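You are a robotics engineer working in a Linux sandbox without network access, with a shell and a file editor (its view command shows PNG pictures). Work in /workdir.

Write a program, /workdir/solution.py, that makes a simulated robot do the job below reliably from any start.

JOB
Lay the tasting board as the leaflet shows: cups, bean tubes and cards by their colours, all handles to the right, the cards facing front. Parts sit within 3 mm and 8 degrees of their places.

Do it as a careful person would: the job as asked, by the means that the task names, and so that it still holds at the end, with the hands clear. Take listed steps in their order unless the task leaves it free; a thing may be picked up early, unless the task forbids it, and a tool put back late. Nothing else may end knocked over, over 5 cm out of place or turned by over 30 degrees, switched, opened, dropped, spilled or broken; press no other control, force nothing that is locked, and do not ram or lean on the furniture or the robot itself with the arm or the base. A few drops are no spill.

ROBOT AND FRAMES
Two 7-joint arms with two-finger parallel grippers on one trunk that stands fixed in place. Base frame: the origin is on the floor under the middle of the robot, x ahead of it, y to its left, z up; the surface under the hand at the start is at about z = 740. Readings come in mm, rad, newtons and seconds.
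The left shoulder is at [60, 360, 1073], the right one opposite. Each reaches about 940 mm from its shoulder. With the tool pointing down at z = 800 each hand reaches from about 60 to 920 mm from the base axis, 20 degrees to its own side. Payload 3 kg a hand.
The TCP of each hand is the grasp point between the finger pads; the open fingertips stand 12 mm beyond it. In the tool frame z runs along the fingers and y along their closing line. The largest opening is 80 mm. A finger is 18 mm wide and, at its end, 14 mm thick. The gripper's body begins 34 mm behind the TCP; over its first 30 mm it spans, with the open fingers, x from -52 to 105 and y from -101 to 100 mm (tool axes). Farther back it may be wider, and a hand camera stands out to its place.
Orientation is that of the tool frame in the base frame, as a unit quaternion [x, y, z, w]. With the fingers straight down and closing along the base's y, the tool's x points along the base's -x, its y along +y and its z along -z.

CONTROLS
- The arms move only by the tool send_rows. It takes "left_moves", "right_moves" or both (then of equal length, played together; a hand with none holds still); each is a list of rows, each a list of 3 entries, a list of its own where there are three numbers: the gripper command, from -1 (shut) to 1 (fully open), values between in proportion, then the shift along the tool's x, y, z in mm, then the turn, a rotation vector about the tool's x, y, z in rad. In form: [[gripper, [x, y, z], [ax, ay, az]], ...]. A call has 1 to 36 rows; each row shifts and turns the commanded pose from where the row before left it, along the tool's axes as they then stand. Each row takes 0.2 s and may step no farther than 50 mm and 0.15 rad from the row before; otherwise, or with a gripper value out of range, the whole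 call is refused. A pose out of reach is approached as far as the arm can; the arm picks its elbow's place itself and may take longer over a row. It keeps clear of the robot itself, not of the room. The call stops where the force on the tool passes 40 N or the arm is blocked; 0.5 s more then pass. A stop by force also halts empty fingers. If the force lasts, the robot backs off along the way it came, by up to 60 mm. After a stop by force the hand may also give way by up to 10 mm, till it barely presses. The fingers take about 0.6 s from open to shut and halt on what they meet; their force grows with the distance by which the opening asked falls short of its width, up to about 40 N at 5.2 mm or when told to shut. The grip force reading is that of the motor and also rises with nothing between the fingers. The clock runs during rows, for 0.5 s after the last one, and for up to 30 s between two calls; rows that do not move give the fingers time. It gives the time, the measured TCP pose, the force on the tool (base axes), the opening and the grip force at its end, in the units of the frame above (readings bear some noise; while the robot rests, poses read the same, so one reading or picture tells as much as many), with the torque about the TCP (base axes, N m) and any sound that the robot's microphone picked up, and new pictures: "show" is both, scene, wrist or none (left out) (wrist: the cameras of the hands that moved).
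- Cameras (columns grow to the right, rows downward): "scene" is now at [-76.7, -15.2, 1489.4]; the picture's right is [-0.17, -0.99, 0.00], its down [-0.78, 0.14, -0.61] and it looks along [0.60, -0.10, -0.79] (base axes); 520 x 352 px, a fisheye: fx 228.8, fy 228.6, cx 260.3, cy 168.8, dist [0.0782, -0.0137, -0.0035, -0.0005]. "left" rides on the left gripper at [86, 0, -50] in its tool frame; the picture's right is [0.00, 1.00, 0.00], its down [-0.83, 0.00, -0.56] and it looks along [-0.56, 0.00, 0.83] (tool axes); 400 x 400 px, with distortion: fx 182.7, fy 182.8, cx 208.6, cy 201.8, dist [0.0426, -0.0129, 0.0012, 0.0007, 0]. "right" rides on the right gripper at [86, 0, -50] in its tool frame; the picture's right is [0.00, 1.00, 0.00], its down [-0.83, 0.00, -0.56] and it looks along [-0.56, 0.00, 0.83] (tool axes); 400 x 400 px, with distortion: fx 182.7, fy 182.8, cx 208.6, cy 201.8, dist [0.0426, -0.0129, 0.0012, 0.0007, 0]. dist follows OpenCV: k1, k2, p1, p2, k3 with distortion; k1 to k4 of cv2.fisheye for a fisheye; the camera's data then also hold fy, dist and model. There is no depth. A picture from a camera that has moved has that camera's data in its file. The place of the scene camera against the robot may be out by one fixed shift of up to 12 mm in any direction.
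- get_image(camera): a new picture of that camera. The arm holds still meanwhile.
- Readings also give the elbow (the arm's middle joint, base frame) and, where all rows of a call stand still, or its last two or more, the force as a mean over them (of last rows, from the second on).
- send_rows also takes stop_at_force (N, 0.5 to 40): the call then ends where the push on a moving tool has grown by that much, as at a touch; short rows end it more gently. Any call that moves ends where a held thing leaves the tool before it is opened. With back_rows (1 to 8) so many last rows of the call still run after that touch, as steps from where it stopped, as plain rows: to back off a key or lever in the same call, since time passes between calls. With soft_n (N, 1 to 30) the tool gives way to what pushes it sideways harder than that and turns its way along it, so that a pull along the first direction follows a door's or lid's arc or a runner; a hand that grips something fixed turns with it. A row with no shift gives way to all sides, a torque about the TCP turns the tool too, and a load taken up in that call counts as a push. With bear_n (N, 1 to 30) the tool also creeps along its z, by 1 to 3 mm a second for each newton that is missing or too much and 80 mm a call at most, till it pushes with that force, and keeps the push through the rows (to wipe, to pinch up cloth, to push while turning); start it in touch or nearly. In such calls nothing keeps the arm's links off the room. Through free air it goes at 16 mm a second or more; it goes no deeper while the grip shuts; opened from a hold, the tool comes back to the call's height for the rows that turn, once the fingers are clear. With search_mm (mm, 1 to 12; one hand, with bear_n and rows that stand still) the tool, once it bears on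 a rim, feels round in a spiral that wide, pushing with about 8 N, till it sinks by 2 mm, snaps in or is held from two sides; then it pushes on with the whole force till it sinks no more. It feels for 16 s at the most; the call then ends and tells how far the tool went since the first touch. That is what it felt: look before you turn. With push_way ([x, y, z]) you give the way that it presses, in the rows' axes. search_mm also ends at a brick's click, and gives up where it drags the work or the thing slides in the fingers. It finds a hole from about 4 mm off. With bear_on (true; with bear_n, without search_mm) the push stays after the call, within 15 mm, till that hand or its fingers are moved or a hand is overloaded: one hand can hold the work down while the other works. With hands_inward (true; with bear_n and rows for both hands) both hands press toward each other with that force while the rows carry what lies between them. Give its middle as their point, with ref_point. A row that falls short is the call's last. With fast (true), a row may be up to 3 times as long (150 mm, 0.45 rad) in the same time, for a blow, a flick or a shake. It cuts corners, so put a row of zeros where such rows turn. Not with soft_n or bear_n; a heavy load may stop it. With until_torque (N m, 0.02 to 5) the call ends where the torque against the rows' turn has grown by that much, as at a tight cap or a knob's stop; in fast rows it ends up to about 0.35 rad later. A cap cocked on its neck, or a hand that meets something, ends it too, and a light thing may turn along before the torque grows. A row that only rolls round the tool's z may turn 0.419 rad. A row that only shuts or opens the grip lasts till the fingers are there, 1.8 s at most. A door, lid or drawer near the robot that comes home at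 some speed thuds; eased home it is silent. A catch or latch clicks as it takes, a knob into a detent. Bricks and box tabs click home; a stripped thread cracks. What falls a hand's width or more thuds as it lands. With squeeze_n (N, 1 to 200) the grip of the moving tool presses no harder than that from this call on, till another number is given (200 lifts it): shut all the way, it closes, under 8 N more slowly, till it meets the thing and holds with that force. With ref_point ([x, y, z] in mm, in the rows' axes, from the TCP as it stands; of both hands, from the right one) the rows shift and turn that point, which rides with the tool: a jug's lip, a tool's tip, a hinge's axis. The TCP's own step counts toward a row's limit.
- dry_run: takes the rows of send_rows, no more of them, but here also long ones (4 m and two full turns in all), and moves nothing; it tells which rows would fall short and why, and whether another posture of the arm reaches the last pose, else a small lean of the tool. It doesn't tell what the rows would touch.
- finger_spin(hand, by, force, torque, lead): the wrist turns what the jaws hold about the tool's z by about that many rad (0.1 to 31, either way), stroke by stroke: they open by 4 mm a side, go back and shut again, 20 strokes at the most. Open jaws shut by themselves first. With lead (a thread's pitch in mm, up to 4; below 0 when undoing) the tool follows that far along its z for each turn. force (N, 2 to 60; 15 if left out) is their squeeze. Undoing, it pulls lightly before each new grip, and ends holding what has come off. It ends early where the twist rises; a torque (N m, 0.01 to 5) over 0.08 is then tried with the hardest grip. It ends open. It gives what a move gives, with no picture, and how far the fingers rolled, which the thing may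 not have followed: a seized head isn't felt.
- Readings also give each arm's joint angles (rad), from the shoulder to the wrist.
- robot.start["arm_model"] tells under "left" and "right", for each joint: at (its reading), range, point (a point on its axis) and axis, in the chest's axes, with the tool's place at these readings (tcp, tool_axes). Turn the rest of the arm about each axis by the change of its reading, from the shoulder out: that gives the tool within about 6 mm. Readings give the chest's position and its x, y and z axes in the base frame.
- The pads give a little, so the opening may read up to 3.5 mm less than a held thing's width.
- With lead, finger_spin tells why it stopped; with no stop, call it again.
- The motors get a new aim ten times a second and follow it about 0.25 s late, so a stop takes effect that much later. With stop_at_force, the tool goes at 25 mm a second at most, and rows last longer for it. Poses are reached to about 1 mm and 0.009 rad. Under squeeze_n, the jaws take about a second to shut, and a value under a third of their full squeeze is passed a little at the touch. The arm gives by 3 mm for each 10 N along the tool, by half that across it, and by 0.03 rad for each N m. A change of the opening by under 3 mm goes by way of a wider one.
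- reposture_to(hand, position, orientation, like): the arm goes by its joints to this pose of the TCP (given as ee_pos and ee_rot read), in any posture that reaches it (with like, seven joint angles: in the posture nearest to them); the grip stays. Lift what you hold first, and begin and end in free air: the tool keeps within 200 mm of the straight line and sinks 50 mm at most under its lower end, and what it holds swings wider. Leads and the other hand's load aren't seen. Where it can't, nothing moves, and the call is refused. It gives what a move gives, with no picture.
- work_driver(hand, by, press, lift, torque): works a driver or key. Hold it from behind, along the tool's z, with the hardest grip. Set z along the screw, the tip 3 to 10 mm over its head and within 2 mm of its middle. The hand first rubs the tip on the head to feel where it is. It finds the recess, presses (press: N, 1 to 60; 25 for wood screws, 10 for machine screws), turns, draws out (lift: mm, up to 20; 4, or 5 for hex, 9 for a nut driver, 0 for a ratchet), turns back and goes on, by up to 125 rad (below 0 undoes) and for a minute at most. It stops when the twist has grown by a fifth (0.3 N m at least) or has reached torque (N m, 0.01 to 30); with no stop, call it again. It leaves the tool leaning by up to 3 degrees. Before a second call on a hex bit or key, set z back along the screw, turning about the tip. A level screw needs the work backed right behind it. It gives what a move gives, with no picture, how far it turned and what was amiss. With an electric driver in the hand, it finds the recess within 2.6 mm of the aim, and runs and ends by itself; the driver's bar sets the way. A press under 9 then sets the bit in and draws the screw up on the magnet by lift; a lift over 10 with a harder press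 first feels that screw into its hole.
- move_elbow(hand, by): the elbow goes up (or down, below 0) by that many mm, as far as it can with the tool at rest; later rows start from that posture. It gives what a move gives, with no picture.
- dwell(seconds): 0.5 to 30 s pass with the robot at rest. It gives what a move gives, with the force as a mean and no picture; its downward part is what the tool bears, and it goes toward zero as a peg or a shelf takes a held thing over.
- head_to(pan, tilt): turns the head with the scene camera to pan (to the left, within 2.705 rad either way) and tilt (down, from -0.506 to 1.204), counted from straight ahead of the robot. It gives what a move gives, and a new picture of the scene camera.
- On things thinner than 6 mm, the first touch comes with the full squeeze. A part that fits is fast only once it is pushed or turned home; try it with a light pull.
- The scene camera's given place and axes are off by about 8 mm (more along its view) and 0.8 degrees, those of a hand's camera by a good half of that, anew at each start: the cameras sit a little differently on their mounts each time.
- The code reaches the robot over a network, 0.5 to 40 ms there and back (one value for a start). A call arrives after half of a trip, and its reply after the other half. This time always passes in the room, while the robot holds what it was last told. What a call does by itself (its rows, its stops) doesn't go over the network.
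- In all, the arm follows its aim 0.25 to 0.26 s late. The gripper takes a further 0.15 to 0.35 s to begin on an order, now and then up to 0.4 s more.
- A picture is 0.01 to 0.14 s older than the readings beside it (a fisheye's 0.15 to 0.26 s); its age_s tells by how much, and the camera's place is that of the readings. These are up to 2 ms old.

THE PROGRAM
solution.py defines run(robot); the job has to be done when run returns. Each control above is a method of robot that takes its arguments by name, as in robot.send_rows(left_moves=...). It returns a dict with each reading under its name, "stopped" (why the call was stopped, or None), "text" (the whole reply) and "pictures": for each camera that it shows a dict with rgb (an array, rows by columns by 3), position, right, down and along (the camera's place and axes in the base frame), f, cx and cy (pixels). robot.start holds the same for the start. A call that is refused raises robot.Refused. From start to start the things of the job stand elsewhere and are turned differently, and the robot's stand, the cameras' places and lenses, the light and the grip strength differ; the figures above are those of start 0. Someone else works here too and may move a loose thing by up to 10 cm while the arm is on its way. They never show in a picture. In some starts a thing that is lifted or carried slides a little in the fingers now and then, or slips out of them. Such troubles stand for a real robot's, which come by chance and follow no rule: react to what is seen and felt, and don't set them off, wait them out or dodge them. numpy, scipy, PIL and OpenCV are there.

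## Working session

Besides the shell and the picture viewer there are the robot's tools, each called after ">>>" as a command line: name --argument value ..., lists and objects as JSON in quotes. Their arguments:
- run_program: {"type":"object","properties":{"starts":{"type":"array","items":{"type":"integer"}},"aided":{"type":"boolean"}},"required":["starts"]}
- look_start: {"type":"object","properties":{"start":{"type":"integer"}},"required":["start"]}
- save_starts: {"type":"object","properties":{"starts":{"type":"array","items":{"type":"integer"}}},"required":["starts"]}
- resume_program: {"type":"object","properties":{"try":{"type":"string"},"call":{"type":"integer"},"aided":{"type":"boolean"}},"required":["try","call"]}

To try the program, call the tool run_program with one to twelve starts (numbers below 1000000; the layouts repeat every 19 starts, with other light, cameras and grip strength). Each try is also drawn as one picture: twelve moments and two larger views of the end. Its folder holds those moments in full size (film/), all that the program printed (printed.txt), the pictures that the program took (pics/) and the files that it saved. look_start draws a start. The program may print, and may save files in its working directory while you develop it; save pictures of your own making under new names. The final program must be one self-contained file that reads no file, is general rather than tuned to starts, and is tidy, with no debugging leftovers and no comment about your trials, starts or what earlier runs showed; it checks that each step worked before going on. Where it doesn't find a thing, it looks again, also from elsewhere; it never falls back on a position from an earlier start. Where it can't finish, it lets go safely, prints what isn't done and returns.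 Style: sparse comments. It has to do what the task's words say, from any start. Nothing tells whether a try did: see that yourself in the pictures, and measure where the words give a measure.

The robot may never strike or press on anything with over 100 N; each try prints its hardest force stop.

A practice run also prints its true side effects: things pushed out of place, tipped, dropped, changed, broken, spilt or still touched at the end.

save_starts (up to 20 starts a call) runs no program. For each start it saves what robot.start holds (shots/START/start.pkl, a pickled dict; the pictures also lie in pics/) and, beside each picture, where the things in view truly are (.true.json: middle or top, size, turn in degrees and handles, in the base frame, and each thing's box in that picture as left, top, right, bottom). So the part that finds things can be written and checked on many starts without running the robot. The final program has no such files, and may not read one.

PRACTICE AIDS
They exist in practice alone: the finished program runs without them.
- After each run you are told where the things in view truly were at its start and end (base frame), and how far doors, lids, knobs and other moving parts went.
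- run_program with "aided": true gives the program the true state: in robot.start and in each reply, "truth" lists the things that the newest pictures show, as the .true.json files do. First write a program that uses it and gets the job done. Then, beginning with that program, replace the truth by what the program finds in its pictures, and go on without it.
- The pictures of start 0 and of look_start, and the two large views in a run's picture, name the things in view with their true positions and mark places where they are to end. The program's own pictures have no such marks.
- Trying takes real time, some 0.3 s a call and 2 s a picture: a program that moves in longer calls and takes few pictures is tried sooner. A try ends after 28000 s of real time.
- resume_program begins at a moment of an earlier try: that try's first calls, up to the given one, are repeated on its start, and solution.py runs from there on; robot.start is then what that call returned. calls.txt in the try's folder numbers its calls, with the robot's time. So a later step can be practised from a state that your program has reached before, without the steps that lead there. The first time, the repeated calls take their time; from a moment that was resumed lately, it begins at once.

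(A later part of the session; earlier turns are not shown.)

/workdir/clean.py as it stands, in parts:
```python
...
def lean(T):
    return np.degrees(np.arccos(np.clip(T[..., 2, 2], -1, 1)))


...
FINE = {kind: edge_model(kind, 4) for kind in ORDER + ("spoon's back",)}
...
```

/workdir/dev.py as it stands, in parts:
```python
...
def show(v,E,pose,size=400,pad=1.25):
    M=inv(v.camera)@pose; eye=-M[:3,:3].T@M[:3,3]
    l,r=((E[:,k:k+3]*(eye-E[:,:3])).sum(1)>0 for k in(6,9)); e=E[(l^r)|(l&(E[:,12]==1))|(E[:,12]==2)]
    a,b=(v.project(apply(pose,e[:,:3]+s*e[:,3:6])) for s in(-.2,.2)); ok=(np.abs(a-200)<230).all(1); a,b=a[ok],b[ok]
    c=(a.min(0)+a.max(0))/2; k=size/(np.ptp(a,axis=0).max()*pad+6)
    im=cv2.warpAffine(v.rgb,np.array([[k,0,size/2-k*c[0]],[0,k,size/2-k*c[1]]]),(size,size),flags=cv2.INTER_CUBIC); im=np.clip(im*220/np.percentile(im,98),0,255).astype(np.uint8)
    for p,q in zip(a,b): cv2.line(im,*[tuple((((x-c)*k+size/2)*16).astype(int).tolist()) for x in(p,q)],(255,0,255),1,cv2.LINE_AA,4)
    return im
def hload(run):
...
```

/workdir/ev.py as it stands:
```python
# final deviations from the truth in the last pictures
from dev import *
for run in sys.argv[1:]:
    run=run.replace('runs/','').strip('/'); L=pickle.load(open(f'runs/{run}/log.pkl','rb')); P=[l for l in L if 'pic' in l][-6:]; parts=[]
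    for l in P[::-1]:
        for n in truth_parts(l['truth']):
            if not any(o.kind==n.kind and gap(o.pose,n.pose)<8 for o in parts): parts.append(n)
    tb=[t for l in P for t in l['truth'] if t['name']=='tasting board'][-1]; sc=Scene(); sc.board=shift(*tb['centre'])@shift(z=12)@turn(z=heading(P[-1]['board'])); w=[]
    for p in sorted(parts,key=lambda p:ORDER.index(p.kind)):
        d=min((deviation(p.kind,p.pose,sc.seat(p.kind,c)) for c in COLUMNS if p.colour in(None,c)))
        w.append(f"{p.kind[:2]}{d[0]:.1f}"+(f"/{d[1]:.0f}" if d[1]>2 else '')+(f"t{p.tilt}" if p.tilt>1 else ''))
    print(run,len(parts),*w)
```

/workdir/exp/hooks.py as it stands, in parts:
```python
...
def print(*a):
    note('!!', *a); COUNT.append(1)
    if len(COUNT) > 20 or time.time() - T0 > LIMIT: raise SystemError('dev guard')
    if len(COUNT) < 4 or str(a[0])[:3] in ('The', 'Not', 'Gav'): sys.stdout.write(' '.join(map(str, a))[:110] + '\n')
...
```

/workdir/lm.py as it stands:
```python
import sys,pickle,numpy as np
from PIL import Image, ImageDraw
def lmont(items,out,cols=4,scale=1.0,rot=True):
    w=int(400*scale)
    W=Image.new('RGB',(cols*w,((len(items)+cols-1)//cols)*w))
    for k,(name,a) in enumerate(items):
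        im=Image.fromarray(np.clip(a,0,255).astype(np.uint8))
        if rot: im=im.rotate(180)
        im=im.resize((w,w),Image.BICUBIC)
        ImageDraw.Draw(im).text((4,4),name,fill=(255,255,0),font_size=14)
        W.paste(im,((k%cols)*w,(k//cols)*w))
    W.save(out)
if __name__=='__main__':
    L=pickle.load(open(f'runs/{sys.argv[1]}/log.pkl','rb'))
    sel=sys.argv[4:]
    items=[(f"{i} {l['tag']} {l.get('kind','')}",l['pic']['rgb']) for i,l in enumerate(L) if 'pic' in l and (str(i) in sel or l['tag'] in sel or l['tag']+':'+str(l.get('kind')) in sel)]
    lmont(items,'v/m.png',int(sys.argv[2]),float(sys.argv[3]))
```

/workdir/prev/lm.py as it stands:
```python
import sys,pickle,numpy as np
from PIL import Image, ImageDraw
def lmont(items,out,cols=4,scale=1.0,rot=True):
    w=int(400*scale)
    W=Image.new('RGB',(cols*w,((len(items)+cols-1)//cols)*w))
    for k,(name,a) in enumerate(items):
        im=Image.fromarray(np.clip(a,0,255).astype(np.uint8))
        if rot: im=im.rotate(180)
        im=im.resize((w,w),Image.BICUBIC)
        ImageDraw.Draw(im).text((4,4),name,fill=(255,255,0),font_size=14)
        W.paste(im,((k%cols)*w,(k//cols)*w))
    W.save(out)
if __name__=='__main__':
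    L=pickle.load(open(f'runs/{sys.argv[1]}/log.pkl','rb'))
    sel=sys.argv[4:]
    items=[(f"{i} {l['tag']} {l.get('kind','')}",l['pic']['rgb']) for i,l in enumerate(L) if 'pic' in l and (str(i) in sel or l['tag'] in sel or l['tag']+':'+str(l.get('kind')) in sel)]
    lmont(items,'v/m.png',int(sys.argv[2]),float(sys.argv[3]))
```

>>> run_program --starts '[38,43,44,49,34,37,39,41]' --aided true

```text
start 38: the program ran to its end; ended at 1163 s after 741 calls; force stops 0; side effects: none; picture: runs/032_start38/film.png
truly, at the start (base frame, mm): tasting board middle [592.0, -52.0, 752.0], turned -89.0 degrees; red origin card middle [590.0, -316.0, 779.0], turned -90.0 degrees; red bean tube middle [700.0, -395.0, 791.0], turned -90.0 degrees; small water glass middle [622.0, 220.0, 784.0], turned 174.0 degrees; red tasting cup middle [683.0, 353.0, 774.0], turned 35.0 degrees; tasting spoon middle [477.0, -454.0, 759.0], turned 0.0 degrees; green origin card middle [710.0, -316.0, 779.0], turned -90.0 degrees; green bean tube middle [490.0, -395.0, 791.0], turned -90.0 degrees; small water glass middle [698.0, 259.0, 784.0], turned -35.0 degrees; green tasting cup middle [471.0, 371.0, 774.0], turned -108.0 degrees; tasting spoon middle [595.0, -454.0, 759.0], turned 0.0 degrees; blue origin card middle [470.0, -316.0, 779.0], turned -90.0 degrees; blue bean tube middle [595.0, -395.0, 791.0], turned -90.0 degrees; small water glass middle [436.0, 152.0, 776.0], turned -162.0 degrees; blue tasting cup middle [571.0, 368.0, 774.0], turned -58.0 degrees; tasting spoon middle [713.0, -454.0, 759.0], turned 0.0 degrees
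truly, at the end (base frame, mm): tasting board middle [592.0, -52.0, 752.0], turned -89.0 degrees; red origin card middle [674.0, 84.0, 781.0], turned -89.0 degrees; red bean tube middle [619.0, 56.0, 789.0], turned -44.0 degrees; small water glass middle [620.0, 106.0, 790.0], turned 161.0 degrees; red tasting cup middle [552.0, 80.0, 780.0], turned -90.0 degrees; tasting spoon middle [503.0, 82.0, 764.0], turned -89.0 degrees; green origin card middle [671.0, -23.0, 781.0], turned -89.0 degrees; green bean tube middle [622.0, -52.0, 789.0], turned -57.0 degrees; small water glass middle [623.0, -110.0, 790.0], turned -65.0 degrees; green tasting cup middle [553.0, -28.0, 780.0], turned -92.0 degrees; tasting spoon middle [504.0, -24.0, 764.0], turned -89.0 degrees; blue origin card middle [674.0, -130.0, 781.0], turned -89.0 degrees; blue bean tube middle [623.0, -159.0, 789.0], turned -74.0 degrees; small water glass middle [622.0, -1.0, 790.0], turned -175.0 degrees; blue tasting cup middle [555.0, -136.0, 780.0], turned -90.0 degrees; tasting spoon middle [470.0, -216.0, 743.0], turned -95.0 degrees
the red card may not be where it should be
the right hand holds nothing
dropped
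dev guard

start 43: the program ran to its end; ended at 1366 s after 875 calls; force stops 0; side effects: none; picture: runs/032_start43/film.png
truly, at the start (base frame, mm): tasting board middle [529.0, 24.0, 752.0], turned -91.0 degrees; red origin card middle [543.0, -246.0, 779.0], turned -92.0 degrees; red bean tube middle [669.0, -345.0, 791.0], turned -151.0 degrees; small water glass middle [743.0, 366.0, 776.0], turned -45.0 degrees; red tasting cup middle [591.0, 410.0, 774.0], turned -102.0 degrees; tasting spoon middle [425.0, -380.0, 759.0], turned -2.0 degrees; green origin card middle [663.0, -250.0, 779.0], turned -92.0 degrees; green bean tube middle [440.0, -321.0, 791.0], turned -92.0 degrees; small water glass middle [467.0, 312.0, 784.0], turned -176.0 degrees; green tasting cup middle [395.0, 410.0, 774.0], turned -104.0 degrees; tasting spoon middle [543.0, -384.0, 759.0], turned -2.0 degrees; blue origin card middle [423.0, -242.0, 779.0], turned -92.0 degrees; blue bean tube middle [545.0, -325.0, 791.0], turned -92.0 degrees; small water glass middle [574.0, 308.0, 784.0], turned 38.0 degrees; blue tasting cup middle [495.0, 412.0, 774.0], turned -54.0 degrees; tasting spoon middle [661.0, -388.0, 759.0], turned -2.0 degrees
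truly, at the end (base frame, mm): tasting board middle [529.0, 24.0, 752.0], turned -91.0 degrees; red origin card middle [612.0, 158.0, 781.0], turned -90.0 degrees; red bean tube middle [560.0, 132.0, 789.0], turned -107.0 degrees; small water glass middle [559.0, 73.0, 790.0], turned -76.0 degrees; red tasting cup middle [492.0, 157.0, 780.0], turned -91.0 degrees; tasting spoon middle [444.0, 161.0, 764.0], turned -91.0 degrees; green origin card middle [614.0, 52.0, 781.0], turned -91.0 degrees; green bean tube middle [559.0, 24.0, 789.0], turned -63.0 degrees; small water glass middle [560.0, 181.0, 790.0], turned 169.0 degrees; green tasting cup middle [492.0, 49.0, 780.0], turned -89.0 degrees; tasting spoon middle [442.0, 52.0, 764.0], turned -91.0 degrees; blue origin card middle [610.0, -57.0, 781.0], turned -90.0 degrees; blue bean tube middle [557.0, -84.0, 789.0], turned -121.0 degrees; small water glass middle [559.0, -35.0, 790.0], turned -8.0 degrees; blue tasting cup middle [490.0, -59.0, 780.0], turned -90.0 degrees; tasting spoon middle [440.0, -55.0, 764.0], turned -90.0 degrees
the green card may not be where it should be
the right hand holds nothing
dropped
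The board is laid.

start 44: the program ran to its end; ended at 1075 s after 693 calls; force stops 0; side effects: none; picture: runs/032_start44/film.png
truly, at the start (base frame, mm): tasting board middle [660.0, -37.0, 752.0], turned -86.0 degrees; red origin card middle [636.0, -315.0, 779.0], turned -91.0 degrees; red bean tube middle [744.0, -396.0, 791.0], turned -91.0 degrees; small water glass middle [488.0, 139.0, 761.0], turned -13.0 degrees; red tasting cup middle [697.0, 359.0, 774.0], turned -70.0 degrees; tasting spoon middle [520.0, -451.0, 759.0], turned -1.0 degrees; green origin card middle [755.0, -318.0, 779.0], turned -91.0 degrees; green bean tube middle [534.0, -392.0, 791.0], turned -91.0 degrees; small water glass middle [491.0, 52.0, 776.0], turned -150.0 degrees; green tasting cup middle [502.0, 348.0, 774.0], turned -83.0 degrees; blue origin card middle [516.0, -313.0, 779.0], turned -91.0 degrees; blue bean tube middle [639.0, -394.0, 791.0], turned -91.0 degrees; small water glass middle [674.0, 257.0, 784.0], turned -90.0 degrees; blue tasting cup middle [607.0, 360.0, 774.0], turned -55.0 degrees; sugar cube pot middle [856.0, 220.0, 761.0], turned -140.0 degrees; tasting parts board middle [632.0, 315.0, 744.0], turned -90.0 degrees
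truly, at the end (base frame, mm): tasting board middle [660.0, -37.0, 752.0], turned -86.0 degrees; red origin card middle [737.0, -225.0, 765.0], turned -176.0 degrees; red bean tube middle [683.0, 71.0, 789.0], turned -102.0 degrees; small water glass middle [693.0, -93.0, 790.0], turned -45.0 degrees; red tasting cup middle [613.0, 93.0, 780.0], turned -86.0 degrees; tasting spoon middle [564.0, 92.0, 764.0], turned -86.0 degrees; green origin card middle [739.0, -4.0, 781.0], turned -86.0 degrees; green bean tube middle [689.0, -36.0, 789.0], turned -57.0 degrees; small water glass middle [686.0, 14.0, 790.0], turned -146.0 degrees; green tasting cup middle [620.0, -15.0, 780.0], turned -86.0 degrees; tasting spoon middle [571.0, -14.0, 764.0], turned -86.0 degrees; blue origin card middle [746.0, -113.0, 781.0], turned -86.0 degrees; blue bean tube middle [697.0, -142.0, 789.0], turned -72.0 degrees; small water glass middle [679.0, 122.0, 790.0], turned -101.0 degrees; blue tasting cup middle [628.0, -123.0, 780.0], turned -87.0 degrees; tasting spoon middle [579.0, -122.0, 764.0], turned -87.0 degrees
the right hand holds nothing
dropped
no way was found to move the green card
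Not done: card of the red column

start 49: the program ran to its end; ended at 982 s after 671 calls; force stops 1, the hardest at 40 N; side effects: none; picture: runs/032_start49/film.png
truly, at the start (base frame, mm): tasting board middle [664.0, -95.0, 752.0], turned -91.0 degrees; red origin card middle [630.0, -361.0, 779.0], turned -92.0 degrees; red bean tube middle [738.0, -443.0, 791.0], turned -92.0 degrees; small water glass middle [534.0, 392.0, 776.0], turned 161.0 degrees; red tasting cup middle [709.0, 282.0, 774.0], turned -69.0 degrees; tasting spoon middle [513.0, -496.0, 759.0], turned -2.0 degrees; green origin card middle [750.0, -364.0, 779.0], turned -92.0 degrees; green bean tube middle [528.0, -437.0, 791.0], turned -92.0 degrees; small water glass middle [812.0, 211.0, 784.0], turned 39.0 degrees; green tasting cup middle [520.0, 277.0, 774.0], turned -104.0 degrees; tasting spoon middle [631.0, -499.0, 759.0], turned -2.0 degrees; blue origin card middle [510.0, -358.0, 779.0], turned -92.0 degrees; blue bean tube middle [633.0, -440.0, 791.0], turned -92.0 degrees; small water glass middle [722.0, 154.0, 784.0], turned -8.0 degrees; blue tasting cup middle [619.0, 281.0, 774.0], turned -54.0 degrees; tasting spoon middle [749.0, -502.0, 759.0], turned -2.0 degrees
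truly, at the end (base frame, mm): tasting board middle [664.0, -95.0, 752.0], turned -91.0 degrees; red origin card middle [748.0, 40.0, 781.0], turned -91.0 degrees; red bean tube middle [697.0, 13.0, 789.0], turned -48.0 degrees; small water glass middle [694.0, -153.0, 790.0], turned 116.0 degrees; red tasting cup middle [629.0, 39.0, 780.0], turned -90.0 degrees; tasting spoon middle [579.0, 44.0, 764.0], turned -90.0 degrees; green origin card middle [749.0, -68.0, 781.0], turned -91.0 degrees; green bean tube middle [694.0, -95.0, 789.0], turned -63.0 degrees; small water glass middle [696.0, -46.0, 790.0], turned 7.0 degrees; green tasting cup middle [627.0, -69.0, 780.0], turned -91.0 degrees; tasting spoon middle [578.0, -65.0, 764.0], turned -91.0 degrees; blue origin card middle [744.0, -176.0, 781.0], turned -91.0 degrees; blue bean tube middle [692.0, -203.0, 789.0], turned -62.0 degrees; small water glass middle [697.0, 62.0, 790.0], turned -23.0 degrees; blue tasting cup middle [624.0, -177.0, 780.0], turned -91.0 degrees; tasting spoon middle [577.0, -172.0, 764.0], turned -91.0 degrees
the green card may not be where it should be
the dish may not be where it should be
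the right hand holds nothing
The board is laid.

start 34: the program ran to its end; ended at 1158 s after 738 calls; force stops 0; side effects: none; picture: runs/032_start34/film.png
truly, at the start (base frame, mm): tasting board middle [623.0, -90.0, 752.0], turned 99.0 degrees; red origin card middle [609.0, -363.0, 779.0], turned -90.0 degrees; red bean tube middle [719.0, -441.0, 791.0], turned -90.0 degrees; small water glass middle [435.0, 179.0, 784.0], turned 59.0 degrees; red tasting cup middle [665.0, 309.0, 774.0], turned -73.0 degrees; tasting spoon middle [496.0, -501.0, 759.0], turned 0.0 degrees; green origin card middle [729.0, -362.0, 779.0], turned -90.0 degrees; green bean tube middle [509.0, -442.0, 791.0], turned -90.0 degrees; small water glass middle [555.0, 212.0, 784.0], turned -93.0 degrees; green tasting cup middle [476.0, 317.0, 774.0], turned -108.0 degrees; tasting spoon middle [614.0, -501.0, 759.0], turned 0.0 degrees; blue origin card middle [489.0, -363.0, 779.0], turned -90.0 degrees; blue bean tube middle [614.0, -442.0, 791.0], turned -90.0 degrees; small water glass middle [637.0, 208.0, 784.0], turned -93.0 degrees; blue tasting cup middle [575.0, 314.0, 774.0], turned -58.0 degrees; tasting spoon middle [732.0, -500.0, 759.0], turned 0.0 degrees
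truly, at the end (base frame, mm): tasting board middle [623.0, -90.0, 752.0], turned 99.0 degrees; red origin card middle [564.0, -237.0, 781.0], turned 99.0 degrees; red bean tube middle [611.0, -201.0, 789.0], turned -66.0 degrees; small water glass middle [601.0, -144.0, 790.0], turned 36.0 degrees; red tasting cup middle [682.0, -215.0, 780.0], turned 99.0 degrees; tasting spoon middle [713.0, -104.0, 764.0], turned 99.0 degrees; green origin card middle [547.0, -131.0, 781.0], turned 99.0 degrees; green bean tube middle [593.0, -94.0, 789.0], turned -51.0 degrees; small water glass middle [618.0, -250.0, 790.0], turned -128.0 degrees; green tasting cup middle [664.0, -109.0, 780.0], turned 99.0 degrees; tasting spoon middle [696.0, 3.0, 764.0], turned 99.0 degrees; blue origin card middle [529.0, -24.0, 781.0], turned 99.0 degrees; blue bean tube middle [576.0, 13.0, 789.0], turned -51.0 degrees; small water glass middle [585.0, -37.0, 790.0], turned -125.0 degrees; blue tasting cup middle [647.0, -2.0, 780.0], turned 99.0 degrees; tasting spoon middle [729.0, -210.0, 764.0], turned 99.0 degrees
the left hand holds nothing
dropped
the left hand holds nothing
The board is laid.

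start 37: the program ran to its end; ended at 920 s after 586 calls; force stops 0; side effects: none; picture: runs/032_start37/film.png
truly, at the start (base frame, mm): tasting board middle [559.0, 51.0, 752.0], turned -87.0 degrees; red origin card middle [559.0, -218.0, 779.0], turned -90.0 degrees; red bean tube middle [668.0, -298.0, 791.0], turned -90.0 degrees; small water glass middle [381.0, 345.0, 784.0], turned 104.0 degrees; red tasting cup middle [610.0, 444.0, 774.0], turned -70.0 degrees; tasting spoon middle [445.0, -355.0, 759.0], turned 0.0 degrees; green origin card middle [679.0, -219.0, 779.0], turned -90.0 degrees; green bean tube middle [458.0, -296.0, 791.0], turned -90.0 degrees; small water glass middle [393.0, 235.0, 776.0], turned 98.0 degrees; green tasting cup middle [421.0, 444.0, 774.0], turned -105.0 degrees; tasting spoon middle [563.0, -356.0, 759.0], turned 0.0 degrees; blue origin card middle [439.0, -217.0, 779.0], turned -90.0 degrees; blue bean tube middle [563.0, -297.0, 791.0], turned -90.0 degrees; small water glass middle [555.0, 343.0, 784.0], turned -150.0 degrees; blue tasting cup middle [520.0, 445.0, 774.0], turned -55.0 degrees; tasting spoon middle [681.0, -357.0, 759.0], turned 0.0 degrees
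truly, at the end (base frame, mm): tasting board middle [559.0, 51.0, 752.0], turned -87.0 degrees; red origin card middle [634.0, 191.0, 781.0], turned -87.0 degrees; red bean tube middle [583.0, 160.0, 789.0], turned -58.0 degrees; small water glass middle [592.0, -6.0, 790.0], turned 62.0 degrees; red tasting cup middle [514.0, 182.0, 780.0], turned -87.0 degrees; tasting spoon middle [466.0, 184.0, 764.0], turned -87.0 degrees; green origin card middle [640.0, 82.0, 781.0], turned -87.0 degrees; green bean tube middle [589.0, 52.0, 789.0], turned -58.0 degrees; small water glass middle [587.0, 101.0, 790.0], turned 86.0 degrees; green tasting cup middle [520.0, 74.0, 780.0], turned -88.0 degrees; tasting spoon middle [470.0, 74.0, 764.0], turned -87.0 degrees; blue origin card middle [644.0, -26.0, 781.0], turned -87.0 degrees; blue bean tube middle [595.0, -57.0, 789.0], turned -72.0 degrees; small water glass middle [580.0, 210.0, 790.0], turned -162.0 degrees; blue tasting cup middle [525.0, -34.0, 780.0], turned -87.0 degrees; tasting spoon middle [476.0, -32.0, 764.0], turned -88.0 degrees
the green card may not be where it should be
the left hand holds nothing
dropped
The board is laid.

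start 39: the program ran to its end; ended at 886 s after 601 calls; force stops 1, the hardest at 42 N; side effects: none; picture: runs/032_start39/film.png
truly, at the start (base frame, mm): tasting board middle [556.0, 25.0, 752.0], turned -91.0 degrees; red origin card middle [527.0, -260.0, 779.0], turned -89.0 degrees; red bean tube middle [638.0, -338.0, 791.0], turned -89.0 degrees; small water glass middle [388.0, 31.0, 776.0], turned -65.0 degrees; red tasting cup middle [610.0, 394.0, 774.0], turned -70.0 degrees; tasting spoon middle [415.0, -399.0, 759.0], turned 1.0 degrees; green origin card middle [647.0, -259.0, 779.0], turned -89.0 degrees; green bean tube middle [428.0, -340.0, 791.0], turned -89.0 degrees; small water glass middle [709.0, 267.0, 784.0], turned 77.0 degrees; green tasting cup middle [421.0, 394.0, 774.0], turned -105.0 degrees; tasting spoon middle [533.0, -398.0, 759.0], turned 1.0 degrees; blue origin card middle [407.0, -261.0, 779.0], turned -89.0 degrees; blue bean tube middle [533.0, -339.0, 791.0], turned -89.0 degrees; small water glass middle [508.0, 517.0, 776.0], turned -62.0 degrees; blue tasting cup middle [520.0, 395.0, 774.0], turned -55.0 degrees; tasting spoon middle [651.0, -396.0, 759.0], turned 1.0 degrees
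truly, at the end (base frame, mm): tasting board middle [556.0, 25.0, 752.0], turned -91.0 degrees; red origin card middle [639.0, 160.0, 781.0], turned -91.0 degrees; red bean tube middle [587.0, 133.0, 789.0], turned -45.0 degrees; small water glass middle [586.0, 74.0, 790.0], turned -51.0 degrees; red tasting cup middle [520.0, 158.0, 780.0], turned -91.0 degrees; tasting spoon middle [470.0, 53.0, 764.0], turned -90.0 degrees; green origin card middle [638.0, 52.0, 781.0], turned -91.0 degrees; green bean tube middle [586.0, 24.0, 789.0], turned -60.0 degrees; small water glass middle [588.0, 183.0, 790.0], turned 61.0 degrees; green tasting cup middle [518.0, 50.0, 780.0], turned -91.0 degrees; tasting spoon middle [471.0, 161.0, 764.0], turned -91.0 degrees; blue origin card middle [637.0, -56.0, 781.0], turned -90.0 degrees; blue bean tube middle [584.0, -83.0, 789.0], turned -62.0 degrees; small water glass middle [586.0, -34.0, 790.0], turned -122.0 degrees; blue tasting cup middle [517.0, -58.0, 780.0], turned -91.0 degrees; tasting spoon middle [468.0, -55.0, 764.0], turned -92.0 degrees
the green cup may not be where it should be
the left hand holds nothing
dropped
The board is laid.

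start 41: the program ran to its end; ended at 1457 s after 980 calls; force stops 0; side effects: none; picture: runs/032_start41/film.png
truly, at the start (base frame, mm): tasting board middle [591.0, 111.0, 752.0], turned -92.0 degrees; red origin card middle [576.0, -171.0, 779.0], turned -87.0 degrees; red bean tube middle [690.0, -243.0, 791.0], turned -87.0 degrees; small water glass middle [429.0, 253.0, 776.0], turned 164.0 degrees; red tasting cup middle [661.0, 494.0, 774.0], turned -69.0 degrees; tasting spoon middle [471.0, -315.0, 759.0], turned 3.0 degrees; green origin card middle [695.0, -164.0, 779.0], turned -87.0 degrees; green bean tube middle [480.0, -256.0, 791.0], turned -87.0 degrees; small water glass middle [695.0, 376.0, 784.0], turned 64.0 degrees; green tasting cup middle [472.0, 489.0, 774.0], turned -104.0 degrees; tasting spoon middle [589.0, -308.0, 759.0], turned 3.0 degrees; blue origin card middle [456.0, -178.0, 779.0], turned -87.0 degrees; blue bean tube middle [585.0, -249.0, 791.0], turned -87.0 degrees; small water glass middle [438.0, 382.0, 784.0], turned 109.0 degrees; blue tasting cup middle [572.0, 492.0, 774.0], turned -54.0 degrees; tasting spoon middle [707.0, -301.0, 759.0], turned 3.0 degrees
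truly, at the end (base frame, mm): tasting board middle [591.0, 111.0, 752.0], turned -92.0 degrees; red origin card middle [679.0, 242.0, 781.0], turned -93.0 degrees; red bean tube middle [625.0, 212.0, 790.0], turned 11.0 degrees; small water glass middle [624.0, 159.0, 790.0], turned 162.0 degrees; red tasting cup middle [442.0, 180.0, 766.0], turned -91.0 degrees; tasting spoon middle [506.0, 142.0, 764.0], turned -93.0 degrees; green origin card middle [674.0, 135.0, 781.0], turned -93.0 degrees; green bean tube middle [622.0, 109.0, 789.0], turned -59.0 degrees; small water glass middle [618.0, 256.0, 784.0], turned 22.0 degrees; green tasting cup middle [554.0, 137.0, 780.0], turned -93.0 degrees; tasting spoon middle [511.0, 250.0, 764.0], turned -93.0 degrees; blue origin card middle [669.0, 28.0, 781.0], turned -92.0 degrees; blue bean tube middle [617.0, 1.0, 789.0], turned -58.0 degrees; small water glass middle [618.0, 52.0, 790.0], turned 77.0 degrees; blue tasting cup middle [550.0, 30.0, 780.0], turned -93.0 degrees; tasting spoon middle [501.0, 35.0, 764.0], turned -92.0 degrees
the green card may not be where it should be
dropped
the right hand holds nothing
dev guard
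```

```bash
cd /workdir; rm -rf runs/*/pics; for s in 38 44 41; do echo == $s; grep -E "^(!!|== (nudge|DIG)|real|REVIEWED \[\(|TOPP|  search .*\[\(|== plan.*HALT)" runs/032_start$s/trace.txt | cut -c1-200 | awk 'NR>9' | uniq -c; done
```

```text
== 38
      1   search dish [(76, 815, 344, 740, 0)] 79 s
      1   search glass [(81, 698, 259, 748, 0), (78, 623, 219, 748, 0), (76, 436, 151, 740, 0), (52, 550, -35, 789, 93)] 53 s
      1   search spoon [(124, 479, -455, 756, 0), (99, 715, -454, 756, 0), (97, 596, -455, 756, 0)] 9 s
      1 !! the red card may not be where it should be
      1 !!DROP green card 60 [673.2, -21.9, 786.9]
      1 !! the right hand holds nothing
      1   search green card [(80, 674, -23, 750, 3)] 1 s
      1 !! dropped
      1 !!DROP green tube 75 [514.9, -341.3, 789.6]
      1 !! the right hand holds nothing
      1   search green tube [(97, 515, -341, 748, 0)] 0 s
      1 !! dropped
      1 !! the dish may not be where it should be
      1 !! the right hand holds nothing
      1   search spoon [(98, 566, -384, 748, 0), (50, 589, -305, 746, 180)] 8 s
      1 !! the right arm stopped: stopped in row 12 (right hand): the held thing left the tool; the commanded pose is now the measured one
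      1 !!DROP spoon 139 [473.6, -209.8, 789.7]
      1 !! the right hand holds nothing
      1   search spoon [(148, 471, -217, 740, 0)] 6 s
      1 !! dropped
      1 == plan 554 spoon right contact [-8.0, 0.0, 2.2] tilt 0.0 0.0 cost 1.0 HALT [536.0, -536.0, 740.2] 0.0 shun 0 took 4.5 real 1046
      2 !! the spoon may not be where it should be
      1 == nudge [0.9, 1.7, 0.0] 0.2
      1 == nudge [-2.2, 0.8, 0.0] -0.0
      1 == DIG spoon []
      1 !! no way was found to move the spoon
      1 == DIG spoon []
      1 !! no way was found to move the spoon
      1 == DIG spoon []
      1 !! no way was found to move the spoon
      1 == DIG spoon []
      1 !! no way was found to move the spoon
      1 == DIG spoon []
      1 !! no way was found to move the spoon
      1 == DIG spoon []
      1 !! no way was found to move the spoon
      1 == DIG spoon []
      1 !! no way was found to move the spoon
      1 == DIG spoon []
      1 !! no way was found to move the spoon
      1 == DIG spoon []
      1 !! no way was found to move the spoon
      1 real 1295
== 44
      1   search dish [(138, 852, 220, 741, 4)] 4 s
      1   search glass [(89, 487, 174, 759, 87), (84, 491, 51, 740, 0), (78, 674, 257, 748, 0), (51, 615, -23, 790, 94), (41, 826, -366, 759, 87)] 124 s
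      1   search spoon [(159, 756, -456, 756, 0), (149, 520, -452, 756, 0), (124, 637, -454, 756, 0)] 11 s
      1 !!DROP red card 51 [642.0, -276.9, 788.3]
      1 !! the right hand holds nothing
      1   search red card [(123, 657, -291, 754, 81), (74, 710, -231, 762, 94), (47, 672, -274, 759, 102)] 6 s
      1 REVIEWED [('red origin card', [678.0, -267.0, 759.0], -40.0, 81)]
      1 !! dropped
      1 == DIG red card ['green card']
      1 !! no way was found to move the green card
      1 == DIG red card ['green card']
      1 !! no way was found to move the green card
      1 == DIG red card ['green card']
      1 !! no way was found to move the green card
      1 !!DROP red tube 66 [700.9, -103.3, 788.7]
      1 !! the right hand holds nothing
      1   search red tube [(91, 694, -92, 774, 88)] 3 s
      1 REVIEWED [('red bean tube', [673.0, -54.0, 775.0], -152.0, 90)]
      1 !! dropped
      1 REVIEWED [('red bean tube', [673.0, -54.0, 775.0], -152.0, 90)]
      1 !! the red tube may not be where it should be
      1   search dish [(158, 873, 278, 740, 0)] 1 s
      1 !! something is in the way at the dish
      1 !!DROP dish 109 [613.1, -49.9, 788.4]
      1 !! dropped
      1 !! the spoon may not be where it should be
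      1 == DIG red card []
      1 == plan 611 red card right contact [0.0, 0.0, 33.0] tilt 11.6 0.0 cost 5.3 HALT [734.8, -194.3, 765.2] 90.0 shun 1 took 3.3 real 1095
      1 == DIG red card []
      1 !! no way was found to move the red card
      1 == DIG red card []
      1 !! no way was found to move the red card
      1 == DIG red card []
      1 !! no way was found to move the red card
      1 == DIG red card []
      1 !! no way was found to move the red card
      1 == DIG red card []
      1 !! no way was found to move the red card
      1 == DIG red card []
      1 !! no way was found to move the red card
      1 == DIG red card []
      1 !! no way was found to move the red card
      1 == nudge [2.2, 0.1, 0.0] 0.7
      1 !! Not done: card of the red column
      1 real 1211
== 41
      1   search dish [(168, 812, 446, 740, 0)] 4 s
      1   search glass [(97, 428, 253, 740, 0), (89, 695, 375, 748, 0), (81, 437, 381, 748, 0)] 13 s
      1   search spoon [(141, 589, -309, 756, 0), (135, 471, -316, 756, 0), (132, 706, -302, 756, 0)] 33 s
      1 !! the green card may not be where it should be
      1 !!DROP red tube 53 [616.7, 90.1, 789.6]
      1 !! dropped
      1 !!DROP blue tube 69 [616.0, 0.4, 788.4]
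      1 !! the right hand holds nothing
      1   search blue tube [(85, 616, 1, 746, 0)] 0 s
      1 !! dropped
      1 !!DROP glass 76 [634.7, 276.7, 790.0]
      1 !! the left hand holds nothing
      1   search glass [(42, 699, 362, 759, 87), (41, 635, 279, 783, 87)] 8 s
      1 REVIEWED [('small water glass', [613.0, 253.0, 786.0], 69.0, 64)]
      1 !! dropped
      1 == DIG glass ['red tube']
      1 == plan 313 red tube left contact [0.0, 0.0, 73.0] tilt 15.0 15.0 cost 1.4 HALT [612.0, 396.0, 740.2] 0.0 shun 1 took 6.1 real 588
      1 REVIEWED [('small water glass', [613.0, 253.0, 786.0], 69.0, 64)]
      1 !! the red tube may not be where it should be
      1 == DIG glass ['red tube']
      1 == plan 350 red tube left contact [0.0, 0.0, 73.0] tilt 15.0 15.0 cost 1.4 HALT [612.0, 396.0, 740.2] 0.0 shun 1 took 4.4 real 634
      1 !! the red tube may not be where it should be
      1 REVIEWED [('small water glass', [613.0, 253.0, 786.0], 69.0, 64)]
      1 !! the red tube may not be where it should be
      1 == DIG glass ['red tube']
      1 == plan 414 red tube left contact [0.0, 0.0, 73.0] tilt 15.0 15.0 cost 1.3 HALT [612.0, 396.0, 740.2] 0.0 shun 1 took 5.4 real 726
      1 REVIEWED [('small water glass', [613.0, 253.0, 786.0], 69.0, 64)]
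      1 !! the red tube may not be where it should be
      1 !! the dish may not be where it should be
      1 == plan 570 spoon right contact [37.0, 0.0, 2.2] tilt 0.0 6.0 cost 9.3 HALT [509.9, 249.5, 761.7] 0.0 shun 1 took 4.3 real 977
      1 == plan 571 spoon right contact [37.0, 0.0, 2.2] tilt 0.0 6.0 cost 9.3 HALT [509.9, 249.5, 761.7] 0.0 shun 1 took 0.6 real 977
      1 == plan 572 spoon right contact [37.0, 0.0, 2.2] tilt 0.0 6.0 cost 9.4 HALT [509.9, 249.5, 761.7] 0.0 shun 1 took 0.5 real 978
      1 == plan 573 spoon right contact [37.0, 0.0, 2.2] tilt 0.0 6.0 cost 9.3 HALT [509.9, 249.5, 761.7] 0.0 shun 1 took 1.3 real 979
      1 REVIEWED [('red bean tube', [631.0, 214.0, 790.0], 13.0, 10), ('small water glass', [620.0, 255.0, 784.0], 19.0, 76)]
      1 !! the red tube may not be where it should be
      1 == DIG glass ['red cup']
      1 == plan 778 red cup left contact [0.0, 0.0, 41.0] tilt 2.3 0.0 cost 0.6 HALT [440.0, 188.0, 740.2] 0.0 shun 1 took 9.3 real 1260
      1 == plan 797 glass left contact [0.0, 0.0, 56.0] tilt 1.0 1.0 cost 0.8 HALT [629.1, 423.7, 758.8] 75.3 shun 1 took 0.3 real 1289
      1 REVIEWED [('red bean tube', [630.0, 215.0, 790.0], 12.0, 9), ('small water glass', [619.0, 255.0, 784.0], 19.0, 75)]
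      1 !! something is in the way at the glass
      1 REVIEWED [('red bean tube', [630.0, 215.0, 790.0], 12.0, 9), ('small water glass', [619.0, 255.0, 784.0], 19.0, 75)]
      1 !! something is in the way at the glass
      1 REVIEWED [('small water glass', [619.0, 255.0, 784.0], 19.0, 74)]
      1 !! something is in the way at the glass
      1 REVIEWED [('small water glass', [619.0, 255.0, 784.0], 19.0, 74)]
      1 !! something is in the way at the glass
      1 REVIEWED [('red bean tube', [626.0, 212.0, 790.0], 11.0, 9), ('small water glass', [618.0, 255.0, 784.0], 21.0, 74)]
      1 !! something is in the way at the glass
      1 REVIEWED [('red bean tube', [625.0, 212.0, 790.0], 12.0, 10), ('small water glass', [618.0, 255.0, 784.0], 21.0, 74)]
      1 !! something is in the way at the glass
      1 REVIEWED [('red bean tube', [626.0, 212.0, 790.0], 12.0, 9), ('small water glass', [618.0, 255.0, 784.0], 21.0, 74)]
      1 !! something is in the way at the glass
      1 REVIEWED [('small water glass', [618.0, 255.0, 784.0], 21.0, 74)]
      1 !! something is in the way at the glass
      1 REVIEWED [('red bean tube', [625.0, 212.0, 790.0], 11.0, 9), ('small water glass', [618.0, 256.0, 784.0], 22.0, 74)]
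      1 !! something is in the way at the glass
      1 real 1501
```

```bash
cd /workdir; for s in 43 49 34 37 39; do echo == $s; grep -E "^(!!|== (nudge|DIG)|real|REVIEWED \[\(|TOPP|== plan.*HALT)" runs/032_start$s/trace.txt | cut -c1-170 | grep -vE "holds nothing|!! dropped" | uniq -c; done; python ev.py runs/032_*
```

```text
== 43
      1 !! the green card may not be where it should be
      1 !!DROP blue tube 81 [542.3, -287.4, 865.6]
      1 == plan 312 blue tube right contact [0.0, 0.0, 24.0] tilt 2.0 2.0 cost 4.5 HALT [433.9, -424.9, 750.2] 90.0 shun 0 took 4.8 real 672
      1 REVIEWED [('blue bean tube', [410.0, -461.0, 751.0], 154.0, 90)]
      1 !! the blue tube may not be where it should be
      1 == plan 348 blue tube right contact [0.0, 0.0, 46.0] tilt 30.0 60.0 cost 8.2 HALT [412.0, -464.0, 739.9] 0.0 shun 0 took 6.1 real 725
      1 !!DROP green cup 170 [433.3, 223.4, 789.1]
      1 !!DROP spoon 205 [443.5, 160.3, 797.1]
      1 !! the dish may not be where it should be
      1 !! The board is laid.
      1 real 1493
== 49
      1 !! the green card may not be where it should be
      1 !! the dish may not be where it should be
      1 !!FORCE 474 send_rows set_fingers take ['stops so far: 1, the hardest at 40 N'] stopped in row 1 (right hand): the force on the tool passed its limit at 40 N (the reading
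      1 !!DROP spoon 107 [552.2, -278.0, 790.6]
      1 == plan 553 spoon right contact [4.0, 0.0, 2.2] tilt 0.0 0.0 cost 2.0 HALT [504.0, -216.0, 740.0] 0.0 shun 1 took 0.6 real 898
      1 !! the spoon may not be where it should be
      1 == plan 589 spoon right contact [4.0, 0.0, 2.2] tilt 0.0 0.0 cost 2.1 HALT [504.0, -216.0, 740.0] 0.0 shun 1 took 0.4 real 948
      1 !! the spoon may not be where it should be
      1 !! The board is laid.
      1 real 1050
== 34
      1 !!DROP glass 84 [498.2, 83.9, 862.8]
      1 == plan 409 red cup left contact [0.0, 0.0, 41.0] tilt 0.0 0.0 cost 1.4 HALT [452.0, -12.0, 738.7] 0.0 shun 0 took 1.2 real 811
      1 !!DROP blue cup 135 [686.8, 32.3, 787.6]
      1 !!DROP spoon 150 [700.2, -387.8, 787.2]
      1 REVIEWED [('tasting spoon', [708.0, -389.0, 759.0], 36.0, 15)]
      1 !! the spoon may not be where it should be
      1 == nudge [3.9, -0.1, 0.0] -0.8
      1 == plan 649 spoon right contact [-8.0, 0.0, 2.2] tilt 12.7 0.0 cost 1.3 HALT [676.0, -584.0, 738.7] 0.0 shun 0 took 1.8 real 1166
      1 !! the right arm stopped: stopped in row 7 (right hand): the held thing left the tool; the commanded pose is now the measured one
      1 !! the spoon may not be where it should be
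      1 !! The board is laid.
      1 real 1288
== 37
      1 !! the green card may not be where it should be
      1 !!DROP red cup 81 [607.2, 451.6, 792.2]
      1 == nudge [-1.9, 0.0, 0.0] 0.3
      1 !! The board is laid.
      1 real 994
== 39
      1 !!FORCE 214 send_rows feel_down new ['stops so far: 1, the hardest at 42 N'] stopped in row 3 (right hand): the force on the tool passed its limit at 42 N (the readings a
      1 !! the green cup may not be where it should be
      1 !!DROP blue cup 93 [458.0, 274.6, 786.9]
      1 !! the spoon may not be where it should be
      1 == nudge [2.8, 0.3, 0.0] -0.4
      1 !! The board is laid.
      1 real 985
032_start34 16 ca0.6 ca0.7 ca0.4 tu0.7 tu0.8 tu1.1 gl0.3 gl0.8 gl0.9 di0.7 cu0.6 cu0.9 cu0.6 sp0.4 sp0.5 sp1.5
032_start37 15 ca0.4 ca1.0 ca1.3 tu0.8 tu0.5 tu1.8 gl0.6 gl1.5 gl1.3 cu0.8 cu0.5 cu0.3 sp1.5 sp1.1 sp1.1
032_start38 15 ca2.6t6 ca2.6t5 ca1.4 tu1.3 tu0.5 tu0.9 gl0.7 gl0.5 gl1.0 cu0.3 cu0.2/3 cu0.2 sp0.6 sp1.5 sp92.7/6
032_start39 15 ca0.5 ca0.3 ca0.1 tu0.4 tu0.7 tu0.8 gl0.9 gl0.4 gl0.9 cu0.6 cu0.2 cu0.1 sp1.2 sp1.1 sp1.0
032_start41 16 ca1.3 ca0.4 ca0.7 tu5.7t9 tu1.2 tu1.1 gl1.1 gl16.3t74 gl0.5 di0.8 cu134.6 cu0.1 cu1.0 sp1.1 sp1.2 sp0.5
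032_start43 15 ca1.2 ca2.8t6 ca0.1 tu0.5 tu0.4 tu0.8 gl0.9 gl1.1 gl0.9 cu0.5 cu0.4 cu0.1 sp0.5 sp1.1 sp1.1
032_start44 15 ca329.5/90t90 ca1.0 ca1.9 tu1.7 tu1.3 tu0.8 gl0.7 gl1.1 gl0.9 cu0.5 cu0.5 cu0.6 sp1.1 sp0.9 sp0.8
032_start49 15 ca0.6 ca2.6t6 ca0.7 tu1.2 tu0.5 tu0.5 gl1.2 gl1.2 gl0.5 cu1.0 cu1.0 cu1.0 sp1.6 sp0.7 sp2.0
```

```bash
cd /workdir; for f in runs/0{18,20,25,26,32}_*/trace.txt; do awk -v f=$f '/^== plan/{p=$4" "$5; if($5=="left"||$5=="right")p=$4; n++} /^!!DROP/{d=1} /^== plan/{d=0} /held thing left|holds nothing/{if(!d&&last!=n){printf "%s %s %s\n", substr(f,6,11), p, substr($0,4,40); last=n}} ' $f; done; ls -d runs/0{18,20,25,26,32}_* | wc -l;  grep -hE "^   load" runs/0{25,26,32}_*/trace.txt | awk '{gsub(/[\[\],]/,""); if ($7*$7+$8*$8+$9*$9>9) print}' | head -40
```

```text
018_start9/ tube the right hand holds nothing
020_start26 cup the left hand holds nothing
025_start27 red tube the right hand holds nothing
025_start30 dish the right hand holds nothing
025_start30 dish the right hand holds nothing
025_start30 dish the right hand holds nothing
026_start25 red card the right hand holds nothing
026_start25 red card the right hand holds nothing
026_start25 spoon the right hand holds nothing
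026_start25 spoon the right hand holds nothing
026_start30 spoon the right hand holds nothing
026_start30 spoon the right hand holds nothing
032_start34 spoon the right hand holds nothing
032_start38 spoon the right hand holds nothing
032_start49 spoon the right hand holds nothing
30
   load 74 m 98 117 d -2.4 -1.0 1.7 2.9 w 59.5
   load 102 m 41 101 d -6.3 0.1 0.5 11.9 w 48.3
   load 98 m -1 49 d -0.1 0.3 3.4 0.9 w 6.8
   load 112 m -65 52 d 0.6 -0.1 3.1 1.3 w 6.3
   load 46 m 82 160 d -0.8 -0.2 3.8 1.5 w 59.3
   load 137 m 19 48 d 0.4 0.3 5.0 5.0 w 6.4
   load 87 m 87 107 d 0.4 0.4 6.6 6.8 w 48.8
   load 91 m 36 53 d 5.7 -0.2 0.7 7.6 w 54.4
   load 44 m 109 134 d -3.3 -0.7 2.0 3.8 w 59.3
   load 58 m 3 44 d 3.5 -0.5 23.9 2.6 w 18.0
   load 59 m 38 70 d 6.4 -0.3 0.0 3.8 w 18.1
   load 104 m 48 66 d 0.3 -0.4 3.5 0.3 w 6.4
   load 53 m 4 71 d 4.6 -0.2 24.4 2.3 w 17.9
   load 162 m 46 86 d -12.1 -0.5 4.2 24.6 w 48.6
   load 258 m 81 166 d -0.9 -0.3 2.9 1.2 w 48.8
   load 109 m 21 155 d 9.7 -0.2 20.8 0.9 w 48.1
   load 136 m 62 82 d -0.3 -0.2 3.2 4.9 w 4.8
```

```bash
cd /workdir; grep -n -A32 "== DIG glass" runs/032_start41/trace.txt | grep -vE "   (board fit|elbow|off)" | head -50 | cut -c1-170; grep -B3 -A3 FORCE runs/032_start39/trace.txt | cut -c1-520
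```

```text
149:== DIG glass ['red tube']
150-== plan 313 red tube left contact [0.0, 0.0, 73.0] tilt 15.0 15.0 cost 1.4 HALT [612.0, 396.0, 740.2] 0.0 shun 1 took 6.1 real 588
152-   sight 91 red tube m 49 d [1.2, 0.0]
158-  measure 96 red card 103 [678.5, 241.2, 750.2] d [0.5, 0.5]
159-  measure 96 green card 93 [676.6, 134.1, 750.5] d [1.8, 2.0]
160-  measure 96 red tube 83 [625.3, 217.3, 746.2] d [0.3, 0.0]
161-  measure 96 green tube 105 [620.8, 108.0, 746.2] d [0.1, 0.0]
162-  measure 96 glass 118 [635.4, 274.4, 771.5] d [0.5, 0.2]
163-REVIEWED [('small water glass', [613.0, 253.0, 786.0], 69.0, 64)]
164-!! the red tube may not be where it should be
165-== plan 326 green card left contact [0.0, 0.0, 56.0] tilt 7.7 0.0 cost 0.1 seat [674.0, 134.2, 750.2] 0.0 shun 1 took 0.5 real 600
167-   sight 97 green card m 134 d [0.7, 0.3]
169-   down 1.2 [0.2, -1.5] 
170-   sight 98 green card m 118 d [0.1, 0.4]
173-   load 99 m [161, 165] d [1.2, -0.9, 0.0] 0.9 w 59.4
177-   down 3.1 [0.7, -0.3] stop
178-   sight 100 green card m 144 d [0.8, 0.3]
179:== DIG glass ['red tube']
180-== plan 350 red tube left contact [0.0, 0.0, 73.0] tilt 15.0 15.0 cost 1.4 HALT [612.0, 396.0, 740.2] 0.0 shun 1 took 4.4 real 634
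181-   sight 101 red tube m 49 d [0.4, 0.0]
182-   down -0.1 [-0.0, 0.6] 
183-   sight 102 red tube m 50 d [1.3, 0.0]
184-   load 103 m [66, 59] d [0.0, 0.0, 0.0] 0.0 w 21.2
185-   down 10.7 [0.3, 0.2] stop
186-   sight 104 red tube m 47 d [6.3, 0.0]
187-  measure 109 red card 95 [678.1, 240.7, 750.2] d [0.6, 0.5]
188-  measure 109 red tube 96 [612.1, 395.7, 748.2] d [8.0, 0.0]
189-  measure 109 red cup 101 [658.1, 500.7, 748.2] d [0.3, 0.1]
190-  measure 109 green cup 112 [474.0, 496.6, 748.2] d [0.5, 0.1]
191-  measure 109 blue cup 102 [565.8, 498.5, 748.2] d [0.2, 0.5]
192-  measure 109 glass 88 [437.5, 381.5, 748.2] d [0.2, 0.0]
193-  measure 109 glass 148 [635.6, 274.3, 772.0] d [0.3, 0.5]
194-REVIEWED []
195-!! the red tube may not be where it should be
196-== plan 380 red tube left contact [0.0, 0.0, 73.0] tilt 0.0 0.0 cost 1.2 seat [625.6, 216.4, 746.2] 0.0 shun 1 took 2.3 real 672
197-   sight 110 red tube m 73 d [0.3, 0.0]
198-   down 0.1 [0.4, 0.6] 
199-   sight 111 red tube m 85 d [0.6, 0.0]
200-   load 112 m [67, 71] d [0.0, 0.0, 0.0] 0.0 w 20.8
202-   down 3.1 [-0.2, 0.3] stop
203-   sight 113 red tube m 53 d [0.6, 0.0]
204-  measure 118 red card 105 [678.4, 241.2, 750.2] d [0.5, 0.3]
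205-  measure 118 green card 110 [673.4, 133.8, 750.2] d [0.5, 0.2]
206-  measure 118 red tube 80 [625.5, 216.6, 746.2] d [0.3, 0.0]
207-  measure 118 green tube 107 [621.0, 108.0, 746.2] d [0.1, 0.0]
208-  measure 118 glass 118 [635.6, 274.4, 771.8] d [0.2, 0.3]
209-REVIEWED [('small water glass', [613.0, 253.0, 786.0], 69.0, 64)]
210-!! the red tube may not be where it should be
211:== DIG glass ['red tube']
212-== plan 414 red tube left contact [0.0, 0.0, 73.0] tilt 15.0 15.0 cost 1.3 HALT [612.0, 396.0, 740.2] 0.0 shun 1 took 5.4 real 726
   load 57 m [5, 25] d [0.0, 0.0, 0.0] 0.0 w 17.8
   board fit 1 62 [-0.5, 0.2]
   off right [4.6, 4.7, 18.1] [0.3, -0.9, 0.1]
!!FORCE 214 send_rows feel_down new ['stops so far: 1, the hardest at 42 N'] stopped in row 3 (right hand): the force on the tool passed its limit at 42 N (the readings are from after the stop); the commanded pose is now the measured one [([339.6, 397.8, 1330.0], [-0.5, 0.4, -0.4]), ([585.3, -85.1, 852.2], [-0.8, -0.8, 4.5])]
   down 41.7 [0.8, -0.6] stop
   off right [3.1, 1.4, 8.4] [-0.7, -0.8, -0.2]
   load 58 m [3, 44] d [3.5, -0.5, 23.9] 2.6 w 18.0
```

```bash
cd /workdir; export OMP_NUM_THREADS=1; grep -A14 "== plan 797" runs/032_start41/trace.txt | cut -c1-170;  grep -A100 "== plan 797" runs/032_start41/trace.txt | grep -E "==|down|sight" | cut -c1-170 | head -24; cat > t_v3.py <<'E'
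from dev import *
L,arms,sc=hload('032_start41')
idx=[i for i,l in enumerate(L) if l['tag']=='take'][-18:]
print(idx)
items=[]
for i in idx[:4]+[idx[0]-8,idx[0]-7]:
    l=L[i]; g=[T for k,c,T in l['parts'] if k=='glass' and T is not None and lean(T)>30][0]
    items.append((str(i),show(l['view'],FINE['glass'],g,pad=2.2)))
m=np.dstack([sc.bare*200,sc.open*100,sc.bare*200]).astype(np.uint8); items.append(('map',cv2.resize(m,(400,400))))
items.append(('s',L[16]['pic']['rgb']))
lmont(items,'v/m.png',4,0.9)
E
python t_v3.py
```

```text
== plan 797 glass left contact [0.0, 0.0, 56.0] tilt 1.0 1.0 cost 0.8 HALT [629.1, 423.7, 758.8] 75.3 shun 1 took 0.3 real 1289
   sight 226 glass m 68 d [2.1, 0.0]
   off left [1.8, 0.7, 3.9] [-0.3, -0.3, 0.1]
   down 52.1 [-0.1, 0.6] stop
   off left [-1.9, -1.3, -1.7] [0.2, 0.4, -0.0]
  measure 231 red card 101 [678.3, 241.3, 750.2] d [0.7, 1.4]
  measure 231 green card 90 [673.3, 133.6, 750.2] d [0.4, 0.1]
  measure 231 green tube 97 [620.8, 108.1, 746.2] d [0.1, 0.0]
  measure 231 green cup 109 [554.1, 145.0, 754.2] d [1.0, 0.4]
  measure 231 glass 143 [640.0, 281.1, 775.2] d [0.9, 1.1]
  measure 231 glass 101 [623.0, 158.3, 754.2] d [0.2, 0.0]
  measure 231 spoon 214 [505.4, 141.0, 761.7] d [0.4, 0.6]
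  measure 231 spoon 217 [510.1, 249.4, 761.7] d [0.0, 0.5]
  search red tube [] 1 s
REVIEWED [('red bean tube', [630.0, 215.0, 790.0], 12.0, 9), ('small water glass', [619.0, 255.0, 784.0], 19.0, 75)]
== plan 797 glass left contact [0.0, 0.0, 56.0] tilt 1.0 1.0 cost 0.8 HALT [629.1, 423.7, 758.8] 75.3 shun 1 took 0.3 real 1289
   sight 226 glass m 68 d [2.1, 0.0]
   down 52.1 [-0.1, 0.6] stop
== plan 818 glass left contact [0.0, 0.0, 42.0] tilt 14.6 60.0 cost 4.8 seat [627.7, 266.4, 754.2] 0.0 shun 1 took 1.7 real 1312
   sight 232 glass m 81 d [0.2, 0.0]
   down 51.0 [-0.1, 0.3] stop
== plan 838 glass left contact [0.0, 0.0, 42.0] tilt 14.7 60.0 cost 10.8 seat [627.7, 266.4, 754.2] 0.0 shun 1 took 2.6 real 1335
   sight 238 glass m 77 d [0.2, 0.2]
   down 18.6 [0.6, 0.0] stop
== plan 861 glass left contact [0.0, 0.0, 56.0] tilt 28.1 50.0 cost 10.9 seat [627.7, 266.4, 754.2] 0.0 shun 1 took 3.1 real 1363
   sight 244 glass m 145 d [0.4, 0.2]
   down 43.2 [0.6, -0.5] stop
== plan 884 glass left contact [0.0, 0.0, 42.0] tilt 14.4 60.0 cost 16.6 seat [627.7, 266.4, 754.2] 0.0 shun 1 took 3.3 real 1389
   sight 250 glass m 77 d [0.3, 0.1]
   down 9.2 [-0.5, 0.9] stop
== plan 903 glass left contact [0.0, 0.0, 56.0] tilt 27.8 50.0 cost 16.7 seat [627.7, 266.4, 754.2] 0.0 shun 1 took 3.0 real 1412
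   sight 256 glass m 153 d [0.6, 0.2]
   down 34.2 [0.7, 0.3] stop
== plan 923 glass left contact [0.0, 0.0, 42.0] tilt 14.1 60.0 cost 22.4 seat [627.7, 266.4, 754.2] 0.0 shun 1 took 2.7 real 1435
   sight 262 glass m 81 d [0.4, 0.3]
   down 9.1 [0.8, -0.8] stop
[156, 159, 160, 163, 164, 173, 174, 222, 223, 226, 232, 238, 244, 250, 256, 262, 268, 274]Traceback (most recent call last):
  File "/workdir/t_v3.py", line 8, in <module>
    items.append((str(i),show(l['view'],FINE['glass'],g,pad=2.2)))
                         ~~~~^^^^^^^^^^^^^^^^^^^^^^^^^^^^^^^^^^^
  File "/workdir/dev.py", line 45, in show
    c=(a.min(0)+a.max(0))/2; k=size/(np.ptp(a,axis=0).max()*pad+6)
       ~~~~~^^^
    return umr_minimum(a, axis, None, out, keepdims, initial, where)
ValueError: zero-size array to reduction operation minimum which has no identity
```

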